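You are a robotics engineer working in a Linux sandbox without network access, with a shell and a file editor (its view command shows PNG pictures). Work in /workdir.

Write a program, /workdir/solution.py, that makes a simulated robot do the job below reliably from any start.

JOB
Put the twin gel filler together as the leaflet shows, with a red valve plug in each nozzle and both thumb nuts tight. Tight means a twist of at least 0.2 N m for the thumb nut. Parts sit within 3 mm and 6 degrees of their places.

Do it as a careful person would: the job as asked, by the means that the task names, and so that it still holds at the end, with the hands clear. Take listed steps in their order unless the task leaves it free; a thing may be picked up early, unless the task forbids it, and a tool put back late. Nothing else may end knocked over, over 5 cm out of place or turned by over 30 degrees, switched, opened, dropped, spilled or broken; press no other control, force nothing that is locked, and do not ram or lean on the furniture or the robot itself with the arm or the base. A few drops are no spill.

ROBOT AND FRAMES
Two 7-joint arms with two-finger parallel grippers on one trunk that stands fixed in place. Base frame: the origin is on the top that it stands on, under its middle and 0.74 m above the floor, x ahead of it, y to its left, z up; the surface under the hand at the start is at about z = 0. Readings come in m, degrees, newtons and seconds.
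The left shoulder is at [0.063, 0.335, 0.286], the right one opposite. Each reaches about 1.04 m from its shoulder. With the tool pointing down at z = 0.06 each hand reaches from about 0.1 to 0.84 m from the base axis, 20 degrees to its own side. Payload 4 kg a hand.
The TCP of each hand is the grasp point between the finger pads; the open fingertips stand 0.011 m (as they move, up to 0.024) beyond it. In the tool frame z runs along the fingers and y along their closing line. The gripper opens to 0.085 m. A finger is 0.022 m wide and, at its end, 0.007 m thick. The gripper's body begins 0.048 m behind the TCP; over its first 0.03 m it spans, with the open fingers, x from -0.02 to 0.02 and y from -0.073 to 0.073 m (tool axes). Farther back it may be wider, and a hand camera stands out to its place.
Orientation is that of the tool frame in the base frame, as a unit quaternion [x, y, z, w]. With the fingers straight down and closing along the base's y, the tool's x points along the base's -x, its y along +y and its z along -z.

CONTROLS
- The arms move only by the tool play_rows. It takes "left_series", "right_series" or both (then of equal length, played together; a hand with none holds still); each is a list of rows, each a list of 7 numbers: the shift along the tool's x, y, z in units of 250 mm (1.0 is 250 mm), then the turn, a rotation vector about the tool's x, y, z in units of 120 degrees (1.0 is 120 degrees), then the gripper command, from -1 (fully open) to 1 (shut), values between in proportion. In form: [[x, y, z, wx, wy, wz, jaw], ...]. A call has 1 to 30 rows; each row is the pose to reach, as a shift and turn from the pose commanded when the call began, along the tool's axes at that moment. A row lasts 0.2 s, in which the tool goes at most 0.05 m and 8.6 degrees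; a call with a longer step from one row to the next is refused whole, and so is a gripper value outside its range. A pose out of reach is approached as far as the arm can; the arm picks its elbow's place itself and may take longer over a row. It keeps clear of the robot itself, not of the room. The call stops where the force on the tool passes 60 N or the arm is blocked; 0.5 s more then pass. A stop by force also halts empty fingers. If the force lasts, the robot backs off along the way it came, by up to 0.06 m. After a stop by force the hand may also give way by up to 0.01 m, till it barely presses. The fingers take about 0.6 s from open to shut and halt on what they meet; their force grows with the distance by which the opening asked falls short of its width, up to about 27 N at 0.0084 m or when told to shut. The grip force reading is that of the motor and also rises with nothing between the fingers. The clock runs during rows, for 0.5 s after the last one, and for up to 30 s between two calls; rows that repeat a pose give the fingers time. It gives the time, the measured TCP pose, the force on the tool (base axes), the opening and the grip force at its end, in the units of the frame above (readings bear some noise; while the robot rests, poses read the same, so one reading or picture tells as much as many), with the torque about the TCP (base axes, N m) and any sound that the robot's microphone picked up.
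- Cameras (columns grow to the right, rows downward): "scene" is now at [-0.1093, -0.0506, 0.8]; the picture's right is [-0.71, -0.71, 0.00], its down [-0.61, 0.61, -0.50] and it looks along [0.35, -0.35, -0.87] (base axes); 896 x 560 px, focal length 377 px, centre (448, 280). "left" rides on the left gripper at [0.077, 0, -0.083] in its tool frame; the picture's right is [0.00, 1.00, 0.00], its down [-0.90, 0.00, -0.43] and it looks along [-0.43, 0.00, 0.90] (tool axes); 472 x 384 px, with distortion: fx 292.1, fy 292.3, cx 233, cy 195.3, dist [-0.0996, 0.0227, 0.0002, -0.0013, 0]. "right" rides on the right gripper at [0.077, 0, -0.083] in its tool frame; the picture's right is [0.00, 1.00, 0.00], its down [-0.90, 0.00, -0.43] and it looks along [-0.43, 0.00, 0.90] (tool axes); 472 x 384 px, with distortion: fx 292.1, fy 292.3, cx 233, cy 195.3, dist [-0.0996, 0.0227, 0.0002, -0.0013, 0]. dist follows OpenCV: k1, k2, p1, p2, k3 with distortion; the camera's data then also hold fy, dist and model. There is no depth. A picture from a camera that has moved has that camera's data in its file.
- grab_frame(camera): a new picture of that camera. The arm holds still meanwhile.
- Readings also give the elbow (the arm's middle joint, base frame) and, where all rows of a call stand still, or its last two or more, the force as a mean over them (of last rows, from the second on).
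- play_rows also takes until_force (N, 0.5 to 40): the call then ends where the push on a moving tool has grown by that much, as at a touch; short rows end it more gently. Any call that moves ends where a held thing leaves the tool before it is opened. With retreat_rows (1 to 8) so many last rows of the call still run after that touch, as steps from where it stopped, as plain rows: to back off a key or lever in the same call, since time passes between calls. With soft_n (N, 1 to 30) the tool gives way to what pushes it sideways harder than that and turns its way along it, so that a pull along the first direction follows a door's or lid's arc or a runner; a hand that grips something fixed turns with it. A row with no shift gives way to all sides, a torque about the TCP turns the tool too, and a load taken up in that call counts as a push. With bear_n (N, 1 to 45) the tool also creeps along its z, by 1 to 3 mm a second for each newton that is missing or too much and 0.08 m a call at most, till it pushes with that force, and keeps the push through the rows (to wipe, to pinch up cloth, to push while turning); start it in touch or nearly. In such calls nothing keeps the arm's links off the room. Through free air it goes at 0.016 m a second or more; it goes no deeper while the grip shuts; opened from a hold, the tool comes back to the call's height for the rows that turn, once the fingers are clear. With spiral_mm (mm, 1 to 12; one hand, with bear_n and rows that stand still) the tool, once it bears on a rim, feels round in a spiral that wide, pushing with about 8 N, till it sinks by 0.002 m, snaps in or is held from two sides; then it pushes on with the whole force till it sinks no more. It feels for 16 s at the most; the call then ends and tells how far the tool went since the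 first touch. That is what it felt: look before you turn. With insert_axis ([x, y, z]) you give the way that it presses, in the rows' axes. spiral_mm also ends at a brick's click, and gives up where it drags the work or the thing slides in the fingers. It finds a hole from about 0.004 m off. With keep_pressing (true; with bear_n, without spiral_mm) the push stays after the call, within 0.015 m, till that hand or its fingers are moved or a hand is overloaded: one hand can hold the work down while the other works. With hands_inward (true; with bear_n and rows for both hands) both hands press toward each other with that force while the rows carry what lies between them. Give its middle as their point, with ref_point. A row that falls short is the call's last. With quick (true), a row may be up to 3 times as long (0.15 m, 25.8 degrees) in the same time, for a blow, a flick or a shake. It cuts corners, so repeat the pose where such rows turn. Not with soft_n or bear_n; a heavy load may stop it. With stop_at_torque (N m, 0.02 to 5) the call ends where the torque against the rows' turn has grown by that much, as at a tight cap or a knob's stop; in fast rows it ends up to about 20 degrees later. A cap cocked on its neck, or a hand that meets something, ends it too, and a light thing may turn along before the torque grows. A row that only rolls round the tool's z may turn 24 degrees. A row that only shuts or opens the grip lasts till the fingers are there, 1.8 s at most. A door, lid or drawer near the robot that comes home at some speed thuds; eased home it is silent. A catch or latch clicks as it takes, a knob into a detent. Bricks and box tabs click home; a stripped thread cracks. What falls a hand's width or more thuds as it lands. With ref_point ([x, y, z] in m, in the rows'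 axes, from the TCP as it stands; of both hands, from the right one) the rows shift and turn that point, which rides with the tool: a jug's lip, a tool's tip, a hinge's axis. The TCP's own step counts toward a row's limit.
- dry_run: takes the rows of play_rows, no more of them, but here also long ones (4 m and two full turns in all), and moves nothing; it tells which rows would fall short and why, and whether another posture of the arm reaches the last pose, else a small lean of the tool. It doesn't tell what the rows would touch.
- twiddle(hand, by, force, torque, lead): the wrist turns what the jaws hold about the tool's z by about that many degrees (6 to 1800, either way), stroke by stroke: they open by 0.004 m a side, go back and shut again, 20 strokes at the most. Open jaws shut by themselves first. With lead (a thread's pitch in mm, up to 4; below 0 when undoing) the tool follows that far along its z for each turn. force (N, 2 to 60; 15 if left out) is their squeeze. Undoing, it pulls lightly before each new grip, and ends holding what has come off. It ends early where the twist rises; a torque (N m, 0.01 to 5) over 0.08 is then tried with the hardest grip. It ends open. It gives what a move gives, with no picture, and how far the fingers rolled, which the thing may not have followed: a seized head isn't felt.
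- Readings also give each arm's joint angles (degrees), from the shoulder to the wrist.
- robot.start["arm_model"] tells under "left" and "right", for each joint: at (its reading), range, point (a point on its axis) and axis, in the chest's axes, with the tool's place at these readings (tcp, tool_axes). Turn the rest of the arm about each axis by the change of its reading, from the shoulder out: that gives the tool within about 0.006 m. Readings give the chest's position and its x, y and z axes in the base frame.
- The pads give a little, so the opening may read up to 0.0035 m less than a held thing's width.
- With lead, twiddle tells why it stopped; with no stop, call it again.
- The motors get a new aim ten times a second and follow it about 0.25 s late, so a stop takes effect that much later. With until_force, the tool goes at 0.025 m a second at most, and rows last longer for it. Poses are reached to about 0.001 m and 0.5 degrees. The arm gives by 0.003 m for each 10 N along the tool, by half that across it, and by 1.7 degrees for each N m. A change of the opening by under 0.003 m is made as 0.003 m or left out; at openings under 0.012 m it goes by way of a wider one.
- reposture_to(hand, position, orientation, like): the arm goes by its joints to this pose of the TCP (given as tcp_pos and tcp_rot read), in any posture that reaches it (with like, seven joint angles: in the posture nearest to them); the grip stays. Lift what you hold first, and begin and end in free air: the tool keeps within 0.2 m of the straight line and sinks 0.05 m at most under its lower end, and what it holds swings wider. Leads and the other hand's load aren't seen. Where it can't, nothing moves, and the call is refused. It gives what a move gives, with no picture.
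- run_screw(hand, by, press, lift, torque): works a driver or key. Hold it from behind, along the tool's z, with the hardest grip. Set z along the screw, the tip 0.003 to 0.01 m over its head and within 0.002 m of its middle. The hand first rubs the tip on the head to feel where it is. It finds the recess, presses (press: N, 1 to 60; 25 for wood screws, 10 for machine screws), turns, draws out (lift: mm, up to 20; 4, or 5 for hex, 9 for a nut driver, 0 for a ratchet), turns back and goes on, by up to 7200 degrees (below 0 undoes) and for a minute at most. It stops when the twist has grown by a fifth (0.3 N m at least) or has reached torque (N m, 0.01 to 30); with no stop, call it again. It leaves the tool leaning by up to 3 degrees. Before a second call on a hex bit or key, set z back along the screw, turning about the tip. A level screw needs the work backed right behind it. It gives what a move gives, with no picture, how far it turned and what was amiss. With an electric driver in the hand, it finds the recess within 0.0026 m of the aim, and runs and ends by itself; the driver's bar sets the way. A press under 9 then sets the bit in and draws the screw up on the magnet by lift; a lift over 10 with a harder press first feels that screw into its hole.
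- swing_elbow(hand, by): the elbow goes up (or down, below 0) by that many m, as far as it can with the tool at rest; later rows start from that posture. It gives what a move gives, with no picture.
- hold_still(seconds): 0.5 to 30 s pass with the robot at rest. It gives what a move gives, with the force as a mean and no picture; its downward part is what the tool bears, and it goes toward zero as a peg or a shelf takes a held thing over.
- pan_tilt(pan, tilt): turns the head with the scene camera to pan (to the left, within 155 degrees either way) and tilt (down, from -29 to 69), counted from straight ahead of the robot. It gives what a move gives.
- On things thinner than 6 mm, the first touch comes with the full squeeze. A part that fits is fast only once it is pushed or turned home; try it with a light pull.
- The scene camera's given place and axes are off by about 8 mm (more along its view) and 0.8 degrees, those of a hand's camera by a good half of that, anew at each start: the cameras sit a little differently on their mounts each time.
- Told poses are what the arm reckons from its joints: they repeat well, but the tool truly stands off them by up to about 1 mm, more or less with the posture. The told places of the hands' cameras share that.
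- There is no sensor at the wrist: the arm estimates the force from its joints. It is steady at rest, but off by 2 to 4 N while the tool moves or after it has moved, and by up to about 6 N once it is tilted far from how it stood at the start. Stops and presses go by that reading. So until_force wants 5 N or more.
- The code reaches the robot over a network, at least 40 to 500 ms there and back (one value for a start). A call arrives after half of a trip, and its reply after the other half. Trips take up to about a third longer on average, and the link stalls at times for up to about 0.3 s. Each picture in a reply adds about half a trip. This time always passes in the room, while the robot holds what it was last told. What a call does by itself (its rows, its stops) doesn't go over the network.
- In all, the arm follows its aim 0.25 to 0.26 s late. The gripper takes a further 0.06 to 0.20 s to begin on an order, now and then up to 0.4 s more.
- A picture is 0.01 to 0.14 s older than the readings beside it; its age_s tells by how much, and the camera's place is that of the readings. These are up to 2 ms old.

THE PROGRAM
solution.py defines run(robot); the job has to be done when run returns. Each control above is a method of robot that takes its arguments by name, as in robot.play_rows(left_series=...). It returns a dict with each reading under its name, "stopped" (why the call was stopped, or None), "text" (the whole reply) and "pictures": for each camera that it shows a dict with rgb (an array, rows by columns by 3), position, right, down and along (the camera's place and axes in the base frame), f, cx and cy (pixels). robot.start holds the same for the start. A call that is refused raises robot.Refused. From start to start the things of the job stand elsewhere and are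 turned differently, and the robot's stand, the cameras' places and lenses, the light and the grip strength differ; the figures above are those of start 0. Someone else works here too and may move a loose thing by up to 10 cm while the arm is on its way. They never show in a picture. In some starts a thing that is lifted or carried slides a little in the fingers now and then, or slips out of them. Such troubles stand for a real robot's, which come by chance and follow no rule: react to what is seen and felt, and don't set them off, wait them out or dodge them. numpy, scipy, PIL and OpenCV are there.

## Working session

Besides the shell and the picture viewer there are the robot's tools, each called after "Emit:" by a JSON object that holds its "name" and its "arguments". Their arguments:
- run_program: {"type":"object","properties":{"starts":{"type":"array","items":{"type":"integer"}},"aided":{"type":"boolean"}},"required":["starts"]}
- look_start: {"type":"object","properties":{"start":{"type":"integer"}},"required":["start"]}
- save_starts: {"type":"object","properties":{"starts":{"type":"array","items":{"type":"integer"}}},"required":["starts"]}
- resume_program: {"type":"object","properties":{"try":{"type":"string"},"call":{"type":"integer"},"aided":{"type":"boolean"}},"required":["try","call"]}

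Start 0 reads:
time: 0.0
left_tcp_pos: [0.543, -0.0143, 0.2957]
left_tcp_rot: [0.0, 1.0, 0.0, 0.0]
left_contact_force: [0.0, 0.0, 0.0]
left_torque: [0.0, 0.0, 0.0]
left_gripper_width: 0.0851
left_grasp_force: 0.0
left_joint angles: [32.9, 41.9, -6.5, 47.4, 4.3, 90.9, 142.4]
left_elbow: [0.2978, 0.183, 0.5999]
right_tcp_pos: [0.4045, -0.5314, 0.3537]
right_tcp_rot: [0.0, 1.0, 0.0, 0.0]
right_contact_force: [0.0, 0.0, 0.0]
right_torque: [0.0, 0.0, 0.0]
right_gripper_width: 0.0851
right_grasp_force: 0.1
right_joint angles: [-9.4, 12.2, 27.0, 85.1, -5.5, 84.1, -143.5]
right_elbow: [0.1488, -0.3511, 0.6969]
chest position: [-0.0001, 0.0002, 0.2857]
chest axes: [[1.0, 0.0004, 0.0], [-0.0004, 1.0, 0.0], [0.0, 0.0, 1.0]]
head pan, tilt: [-45.0, 60.2]
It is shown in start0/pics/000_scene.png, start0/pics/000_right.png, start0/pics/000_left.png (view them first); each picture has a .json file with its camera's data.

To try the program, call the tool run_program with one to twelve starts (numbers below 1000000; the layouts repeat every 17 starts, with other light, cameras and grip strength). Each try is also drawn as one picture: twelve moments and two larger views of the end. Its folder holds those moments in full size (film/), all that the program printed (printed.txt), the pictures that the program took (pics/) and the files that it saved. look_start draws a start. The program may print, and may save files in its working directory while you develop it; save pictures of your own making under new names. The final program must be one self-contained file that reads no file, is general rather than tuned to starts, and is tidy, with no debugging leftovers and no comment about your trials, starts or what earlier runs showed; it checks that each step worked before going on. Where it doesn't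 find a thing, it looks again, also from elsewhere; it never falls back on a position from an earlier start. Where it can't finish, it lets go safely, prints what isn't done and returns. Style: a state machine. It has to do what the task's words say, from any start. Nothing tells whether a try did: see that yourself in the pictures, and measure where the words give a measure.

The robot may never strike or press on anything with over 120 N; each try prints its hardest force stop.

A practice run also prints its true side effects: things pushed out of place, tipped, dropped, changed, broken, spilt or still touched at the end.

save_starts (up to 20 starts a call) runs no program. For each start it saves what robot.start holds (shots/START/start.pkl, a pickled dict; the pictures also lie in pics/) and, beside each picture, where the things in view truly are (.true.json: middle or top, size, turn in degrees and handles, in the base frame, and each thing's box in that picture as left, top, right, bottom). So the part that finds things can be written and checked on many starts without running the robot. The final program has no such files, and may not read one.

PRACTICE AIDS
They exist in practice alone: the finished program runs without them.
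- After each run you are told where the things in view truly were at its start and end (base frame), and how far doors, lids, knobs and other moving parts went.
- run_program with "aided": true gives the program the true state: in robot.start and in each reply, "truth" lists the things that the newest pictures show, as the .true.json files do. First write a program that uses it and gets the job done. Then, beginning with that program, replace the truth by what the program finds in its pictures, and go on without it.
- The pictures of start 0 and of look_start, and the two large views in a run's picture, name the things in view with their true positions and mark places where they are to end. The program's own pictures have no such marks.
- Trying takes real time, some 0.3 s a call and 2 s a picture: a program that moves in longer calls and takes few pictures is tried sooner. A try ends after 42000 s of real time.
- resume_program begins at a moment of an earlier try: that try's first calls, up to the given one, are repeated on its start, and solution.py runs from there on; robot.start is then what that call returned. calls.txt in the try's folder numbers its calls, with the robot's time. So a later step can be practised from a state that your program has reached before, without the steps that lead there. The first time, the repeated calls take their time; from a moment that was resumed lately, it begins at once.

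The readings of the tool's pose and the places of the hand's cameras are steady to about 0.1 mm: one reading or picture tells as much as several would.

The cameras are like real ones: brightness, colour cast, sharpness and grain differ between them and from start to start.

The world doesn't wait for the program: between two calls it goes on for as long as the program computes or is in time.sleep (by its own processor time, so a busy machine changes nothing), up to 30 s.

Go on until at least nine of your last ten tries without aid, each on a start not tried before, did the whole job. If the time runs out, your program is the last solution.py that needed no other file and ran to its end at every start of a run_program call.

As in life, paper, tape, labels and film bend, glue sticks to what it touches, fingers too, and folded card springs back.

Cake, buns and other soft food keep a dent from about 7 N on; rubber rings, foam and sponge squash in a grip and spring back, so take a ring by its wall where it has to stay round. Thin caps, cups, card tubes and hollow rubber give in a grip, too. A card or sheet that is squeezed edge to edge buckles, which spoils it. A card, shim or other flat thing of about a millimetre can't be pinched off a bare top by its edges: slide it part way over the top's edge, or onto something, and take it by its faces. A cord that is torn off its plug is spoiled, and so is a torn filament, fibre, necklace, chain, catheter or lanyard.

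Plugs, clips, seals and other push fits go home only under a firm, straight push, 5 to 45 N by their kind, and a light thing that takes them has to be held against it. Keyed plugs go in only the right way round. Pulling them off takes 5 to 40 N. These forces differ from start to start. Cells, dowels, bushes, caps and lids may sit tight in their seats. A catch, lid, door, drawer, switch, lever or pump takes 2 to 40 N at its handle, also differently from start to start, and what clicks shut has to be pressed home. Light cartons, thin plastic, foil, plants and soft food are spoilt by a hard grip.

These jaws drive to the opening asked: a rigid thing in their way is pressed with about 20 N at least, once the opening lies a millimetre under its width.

```bash
cd /workdir && ls -laR . | head -50 && cat start0/pics/*.json; nproc; python3 -c "import cv2, scipy, numpy, sys; print(cv2.__version__, scipy.__version__, numpy.__version__, sys.version)"
```

```text
.:
total 16
drwxr-xr-x  4 agent agent 4096 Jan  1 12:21 .
drwxr-xr-x 22 root  root  4096 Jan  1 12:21 ..
drwxr-xr-x  2 agent agent 4096 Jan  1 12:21 pics
drwxr-xr-x  3 agent agent 4096 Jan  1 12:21 start0

./pics:
total 8
drwxr-xr-x 2 agent agent 4096 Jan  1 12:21 .
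drwxr-xr-x 4 agent agent 4096 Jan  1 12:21 ..

./start0:
total 12
drwxr-xr-x 3 agent agent 4096 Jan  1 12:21 .
drwxr-xr-x 4 agent agent 4096 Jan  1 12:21 ..
drwxr-xr-x 2 agent agent 4096 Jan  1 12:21 pics

./start0/pics:
total 1260
drwxr-xr-x 2 agent agent   4096 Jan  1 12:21 .
drwxr-xr-x 3 agent agent   4096 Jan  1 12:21 ..
-rw-r--r-- 1 agent agent    276 Jan  1  1970 000_left.json
-rw-r--r-- 1 agent agent 247357 Jan  1  1970 000_left.png
-rw-r--r-- 1 agent agent    276 Jan  1  1970 000_right.json
-rw-r--r-- 1 agent agent 260394 Jan  1  1970 000_right.png
-rw-r--r-- 1 agent agent    196 Jan  1  1970 000_scene.json
-rw-r--r-- 1 agent agent 757223 Jan  1  1970 000_scene.png
{"position": [0.4659, -0.0138, 0.3789], "right": [-0.0013, 1.0, -0.0002], "down": [0.9027, 0.0013, 0.4302], "along": [0.4302, 0.0004, -0.9027], "f": 292.1, "cx": 233.0, "cy": 195.3, "fy": 292.3, "dist": [-0.0996, 0.0227, 0.0002, -0.0013, 0], "model": "radial", "age_s": 0.035}{"position": [0.3274, -0.5321, 0.437], "right": [-0.0007, 1.0, -0.0004], "down": [0.9029, 0.0009, 0.4298], "along": [0.4298, -0.0001, -0.9029], "f": 292.1, "cx": 233.0, "cy": 195.3, "fy": 292.3, "dist": [-0.0996, 0.0227, 0.0002, -0.0013, 0], "model": "radial", "age_s": 0.049}{"position": [-0.1093, -0.0506, 0.8], "right": [-0.7063, -0.708, 0.0], "down": [-0.6145, 0.613, -0.4967], "along": [0.3516, -0.3508, -0.8679], "f": 376.8, "cx": 448.0, "cy": 280.0, "age_s": 0.021}2
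4.12.0 1.16.1 2.3.5 3.13.15 (main, Aug  5 2026, 12:25:43) [GCC 15.3.0]
```

View /workdir/start0/pics/000_scene.png

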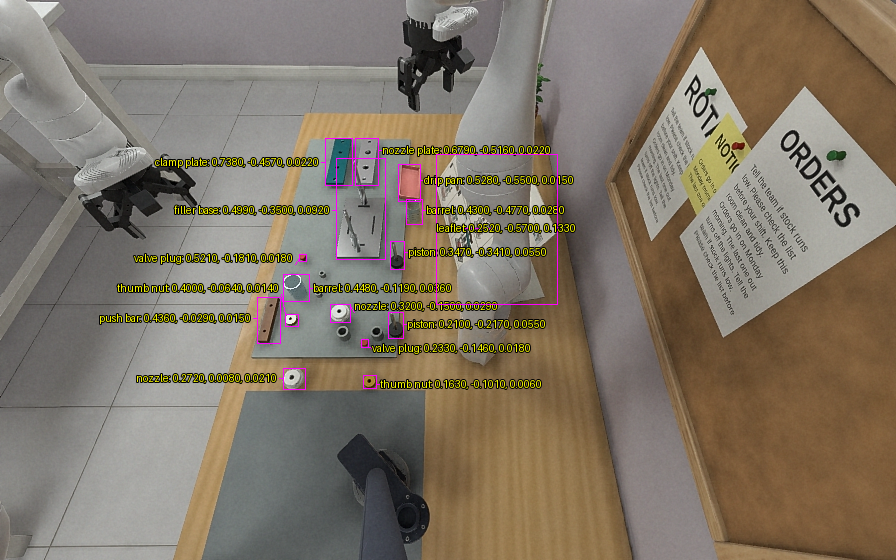

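View /workdir/start0/pics/000_right.png

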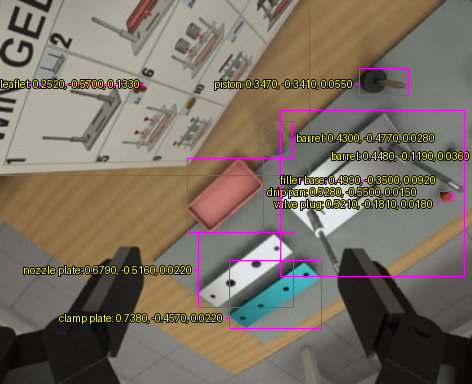

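View /workdir/start0/pics/000_left.png

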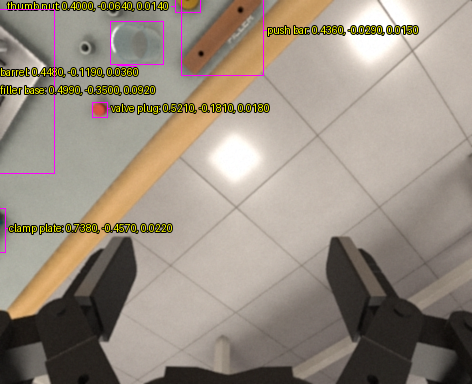

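Emit:
{"name": "save_starts", "arguments": {"starts": [0,1,2,3,4,5,6,7,8,9,10,11,12,13,14,15,16]}}

```text
shots/0: start.pkl, pics/000_scene.true.json, pics/000_right.true.json, pics/000_left.true.json
shots/1: start.pkl, pics/000_scene.true.json, pics/000_right.true.json, pics/000_left.true.json
shots/2: start.pkl, pics/000_scene.true.json, pics/000_right.true.json, pics/000_left.true.json
shots/3: start.pkl, pics/000_scene.true.json, pics/000_right.true.json, pics/000_left.true.json
shots/4: start.pkl, pics/000_scene.true.json, pics/000_right.true.json, pics/000_left.true.json
shots/5: start.pkl, pics/000_scene.true.json, pics/000_right.true.json, pics/000_left.true.json
shots/6: start.pkl, pics/000_scene.true.json, pics/000_right.true.json, pics/000_left.true.json
shots/7: start.pkl, pics/000_scene.true.json, pics/000_right.true.json, pics/000_left.true.json
shots/8: start.pkl, pics/000_scene.true.json, pics/000_right.true.json, pics/000_left.true.json
shots/9: start.pkl, pics/000_scene.true.json, pics/000_right.true.json, pics/000_left.true.json
shots/10: start.pkl, pics/000_scene.true.json, pics/000_right.true.json, pics/000_left.true.json
shots/11: start.pkl, pics/000_scene.true.json, pics/000_right.true.json, pics/000_left.true.json
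shots/12: start.pkl, pics/000_scene.true.json, pics/000_right.true.json, pics/000_left.true.json
shots/13: start.pkl, pics/000_scene.true.json, pics/000_right.true.json, pics/000_left.true.json
shots/14: start.pkl, pics/000_scene.true.json, pics/000_right.true.json, pics/000_left.true.json
shots/15: start.pkl, pics/000_scene.true.json, pics/000_right.true.json, pics/000_left.true.json
shots/16: start.pkl, pics/000_scene.true.json, pics/000_right.true.json, pics/000_left.true.json
```

```bash
cd /workdir && ls -R shots/0; cat shots/0/pics/000_scene.true.json; echo; python3 -c "
import pickle
s=pickle.load(open('shots/0/start.pkl','rb'))
for k,v in s.items():
    if k=='pictures':
        for c,p in v.items(): print(c,{a:(b if a!='rgb' else b.shape) for a,b in p.items()})
    else: print(k,':',v)
"
```

```text
shots/0:
pics
start.pkl

shots/0/pics:
000_left.json
000_left.png
000_left.true.json
000_right.json
000_right.png
000_right.true.json
000_scene.json
000_scene.png
000_scene.true.json
{"time_s": 0.0, "things": [{"name": "drip pan", "centre": [0.528, -0.55, 0.015], "size": [0.124, 0.058, 0.016], "yaw": -45.0, "tilt": 14, "foot_top_z": [0.0, 0.03], "box": [398, 164, 420, 201]}, {"name": "nozzle plate", "centre": [0.679, -0.516, 0.022], "size": [0.19, 0.05, 0.008], "yaw": 135.0, "tilt": 0, "foot_top_z": [0.018, 0.026], "box": [355, 138, 378, 185]}, {"name": "nozzle", "centre": [0.272, 0.008, 0.021], "size": [0.042, 0.042, 0.041], "yaw": -81.0, "tilt": 0, "foot_top_z": [0.0, 0.041], "box": [283, 368, 305, 389]}, {"name": "valve plug", "centre": [0.521, -0.181, 0.018], "size": [0.016, 0.016, 0.02], "yaw": -66.0, "tilt": 0, "foot_top_z": [0.008, 0.028], "box": [299, 254, 306, 261]}, {"name": "barrel", "centre": [0.43, -0.477, 0.028], "size": [0.04, 0.04, 0.056], "yaw": -175.0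, "tilt": 0, "foot_top_z": [0.0, 0.056], "box": [406, 199, 422, 224]}, {"name": "piston", "centre": [0.347, -0.341, 0.055], "size": [0.033, 0.033, 0.095], "yaw": -149.0, "tilt": 0, "foot_top_z": [0.008, 0.103], "box": [390, 241, 404, 269]}, {"name": "nozzle", "centre": [0.32, -0.15, 0.029], "size": [0.042, 0.042, 0.041], "yaw": 130.0, "tilt": 0, "foot_top_z": [0.008, 0.049], "box": [330, 304, 350, 322]}, {"name": "valve plug", "centre": [0.233, -0.146, 0.018], "size": [0.016, 0.016, 0.02], "yaw": -56.0, "tilt": 0, "foot_top_z": [0.008, 0.028], "box": [361, 339, 368, 347]}, {"name": "barrel", "centre": [0.448, -0.119, 0.036], "size": [0.04, 0.04, 0.056], "yaw": -4.0, "tilt": 0, "foot_top_z": [0.008, 0.064], "box": [283, 274, 309, 301]}, {"name": "piston", "centre": [0.21, -0.217, 0.055], "size": [0.033, 0.033, 0.095], "yaw": 29.0, "tilt": 0, "foot_top_z": [0.008, 0.103], "box": [388, 312, 403, 338]}, {"name": "clamp plate", "centre": [0.738, -0.457, 0.022], "size": [0.19, 0.05, 0.008], "yaw": 135.0, "tilt": 0, "foot_top_z": [0.018, 0.026], "box": [325, 138, 352, 185]}, {"name": "push bar", "centre": [0.436, -0.029, 0.015], "size": [0.11, 0.022, 0.014], "yaw": -45.0, "tilt": 0, "foot_top_z": [0.008, 0.022], "box": [257, 297, 280, 343]}, {"name": "thumb nut", "centre": [0.4, -0.064, 0.014], "size": [0.026, 0.026, 0.012], "yaw": -48.0, "tilt": 0, "foot_top_z": [0.008, 0.02], "box": [285, 314, 298, 326]}, {"name": "thumb nut", "centre": [0.163, -0.101, 0.006], "size": [0.026, 0.026, 0.012], "yaw": -61.0, "tilt": 0, "foot_top_z": [0.0, 0.012], "box": [363, 375, 376, 388]}, {"name": "leaflet", "centre": [0.252, -0.57, 0.133], "size": [0.42, 0.193, 0.265], "yaw": 146.0, "tilt": 0, "foot_top_z": [0.0, 0.265], "box": [436, 154, 557, 304]}, {"name": "filler base", "centre": [0.499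, -0.35, 0.092], "size": [0.2, 0.11, 0.168], "yaw": 135.0, "tilt": 0, "foot_top_z": [0.008, 0.176], "box": [336, 158, 385, 259]}]}
stopped : None
text : time: 0.0
left_tcp_pos: [0.543, -0.0143, 0.2957]
left_tcp_rot: [0.0, 1.0, 0.0, 0.0]
left_contact_force: [0.0, 0.0, 0.0]
left_torque: [0.0, 0.0, 0.0]
left_gripper_width: 0.0851
left_grasp_force: 0.0
left_joint angles: [32.9, 41.9, -6.5, 47.4, 4.3, 90.9, 142.4]
left_elbow: [0.2978, 0.183, 0.5999]
right_tcp_pos: [0.4045, -0.5314, 0.3537]
right_tcp_rot: [0.0, 1.0, 0.0, 0.0]
right_contact_force: [0.0, 0.0, 0.0]
right_torque: [0.0, 0.0, 0.0]
right_gripper_width: 0.0851
right_grasp_force: 0.1
right_joint angles: [-9.4, 12.2, 27.0, 85.1, -5.5, 84.1, -143.5]
right_elbow: [0.1488, -0.3511, 0.6969]
chest position: [-0.0001, 0.0002, 0.2857]
chest axes: [[1.0, 0.0004, 0.0], [-0.0004, 1.0, 0.0], [0.0, 0.0, 1.0]]
head pan, tilt: [-45.0, 60.2]
time : 0.0
left_tcp_pos : [0.543, -0.0143, 0.2957]
left_tcp_rot : [0.0, 1.0, 0.0, 0.0]
left_contact_force : [0.0, 0.0, 0.0]
left_torque : [0.0, 0.0, 0.0]
left_gripper_width : 0.0851
left_grasp_force : 0.0
left_joint angles : [32.9, 41.9, -6.5, 47.4, 4.3, 90.9, 142.4]
left_elbow : [0.2978, 0.183, 0.5999]
right_tcp_pos : [0.4045, -0.5314, 0.3537]
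right_tcp_rot : [0.0, 1.0, 0.0, 0.0]
right_contact_force : [0.0, 0.0, 0.0]
right_torque : [0.0, 0.0, 0.0]
right_gripper_width : 0.0851
right_grasp_force : 0.1
right_joint angles : [-9.4, 12.2, 27.0, 85.1, -5.5, 84.1, -143.5]
right_elbow : [0.1488, -0.3511, 0.6969]
chest position : [-0.0001, 0.0002, 0.2857]
chest axes : [[1.0, 0.0004, 0.0], [-0.0004, 1.0, 0.0], [0.0, 0.0, 1.0]]
head pan, tilt : [-45.0, 60.2]
scene {'position': array([-0.1093, -0.0506,  0.8   ]), 'right': array([-0.7063, -0.708 ,  0.    ]), 'down': array([-0.6145,  0.613 , -0.4967]), 'along': array([ 0.3516, -0.3508, -0.8679]), 'f': 376.8, 'cx': 448.0, 'cy': 280.0, 'age_s': 0.021, 'rgb': (560, 896, 3)}
right {'position': array([ 0.3274, -0.5321,  0.437 ]), 'right': array([-7.e-04,  1.e+00, -4.e-04]), 'down': array([9.029e-01, 9.000e-04, 4.298e-01]), 'along': array([ 4.298e-01, -1.000e-04, -9.029e-01]), 'f': 292.1, 'cx': 233.0, 'cy': 195.3, 'fy': 292.3, 'dist': array([-0.0996,  0.0227,  0.0002, -0.0013,  0.    ]), 'model': 'radial', 'age_s': 0.049, 'rgb': (384, 472, 3)}
left {'position': array([ 0.4659, -0.0138,  0.3789]), 'right': array([-1.3e-03,  1.0e+00, -2.0e-04]), 'down': array([0.9027, 0.0013, 0.4302]), 'along': array([ 4.302e-01,  4.000e-04, -9.027e-01]), 'f': 292.1, 'cx': 233.0, 'cy': 195.3, 'fy': 292.3, 'dist': array([-0.0996,  0.0227,  0.0002, -0.0013,  0.    ]), 'model': 'radial', 'age_s': 0.035, 'rgb': (384, 472, 3)}
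arm_model : {'left': {'at': [32.86, 41.86, -6.5, 47.39, 4.35, 90.95, 142.35], 'range': [[-175.0, 175.0], [-126.0, 126.0], [-175.0, 175.0], [2.0, 145.0], [-175.0, 175.0], [-117.0, 117.0], [-175.0, 175.0]], 'point': [[0.06, 0.33, -0.1283], [0.0629, 0.3345, 0.0], [0.1843, 0.2637, 0.1567], [0.2983, 0.1825, 0.3139], [0.4595, 0.0502, 0.3178], [0.5432, -0.0146, 0.3195], [0.5431, -0.0147, 0.152]], 'axis': [[0.0, 0.0, -1.0], [0.5426, 0.84, 0.0], [0.5605, -0.362, 0.7448], [0.6099, 0.7889, -0.0755], [0.7918, -0.6106, 0.0163], [0.6107, 0.7919, 0.0003], [-0.0001, 0.0004, -1.0]], 'slides': [False, False, False, False, False, False, False], 'tcp': [0.5431, -0.0146, 0.01], 'tool_axes': [[-1.0, -0.0001, 0.0001], [-0.0001, 1.0, 0.0004], [-0.0001, 0.0004, -1.0]]}, 'right': {'at': [-9.43, 12.17, 27.01, 85.13, -5.49, 84.05, -143.53], 'range': [[-175.0, 175.0], [-126.0, 126.0], [-175.0, 175.0], [2.0, 145.0], [-175.0, 175.0], [-117.0, 117.0], [-175.0, 175.0]], 'point': [[0.06, -0.33, -0.1283], [0.0591, -0.3353, 0.0], [0.1018, -0.3489, 0.2057], [0.1493, -0.351, 0.4107], [0.3196, -0.4691, 0.3884], [0.4044, -0.5317, 0.3774], [0.4044, -0.5315, 0.2099]], 'axis': [[0.0, 0.0, 1.0], [0.1639, 0.9865, 0.0], [-0.2079, 0.0345, -0.9775], [0.584, 0.8061, -0.0957], [-0.7995, 0.5915, 0.1041], [0.5947, 0.8039, -0.0006], [0.0008, 0.0001, 1.0]], 'slides': [False, False, False, False, False, False, False], 'tcp': [0.4043, -0.5316, 0.0679], 'tool_axes': [[-1.0, 0.0004, 0.0008], [0.0004, 1.0, -0.0001], [-0.0008, -0.0001, -1.0]]}}
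```

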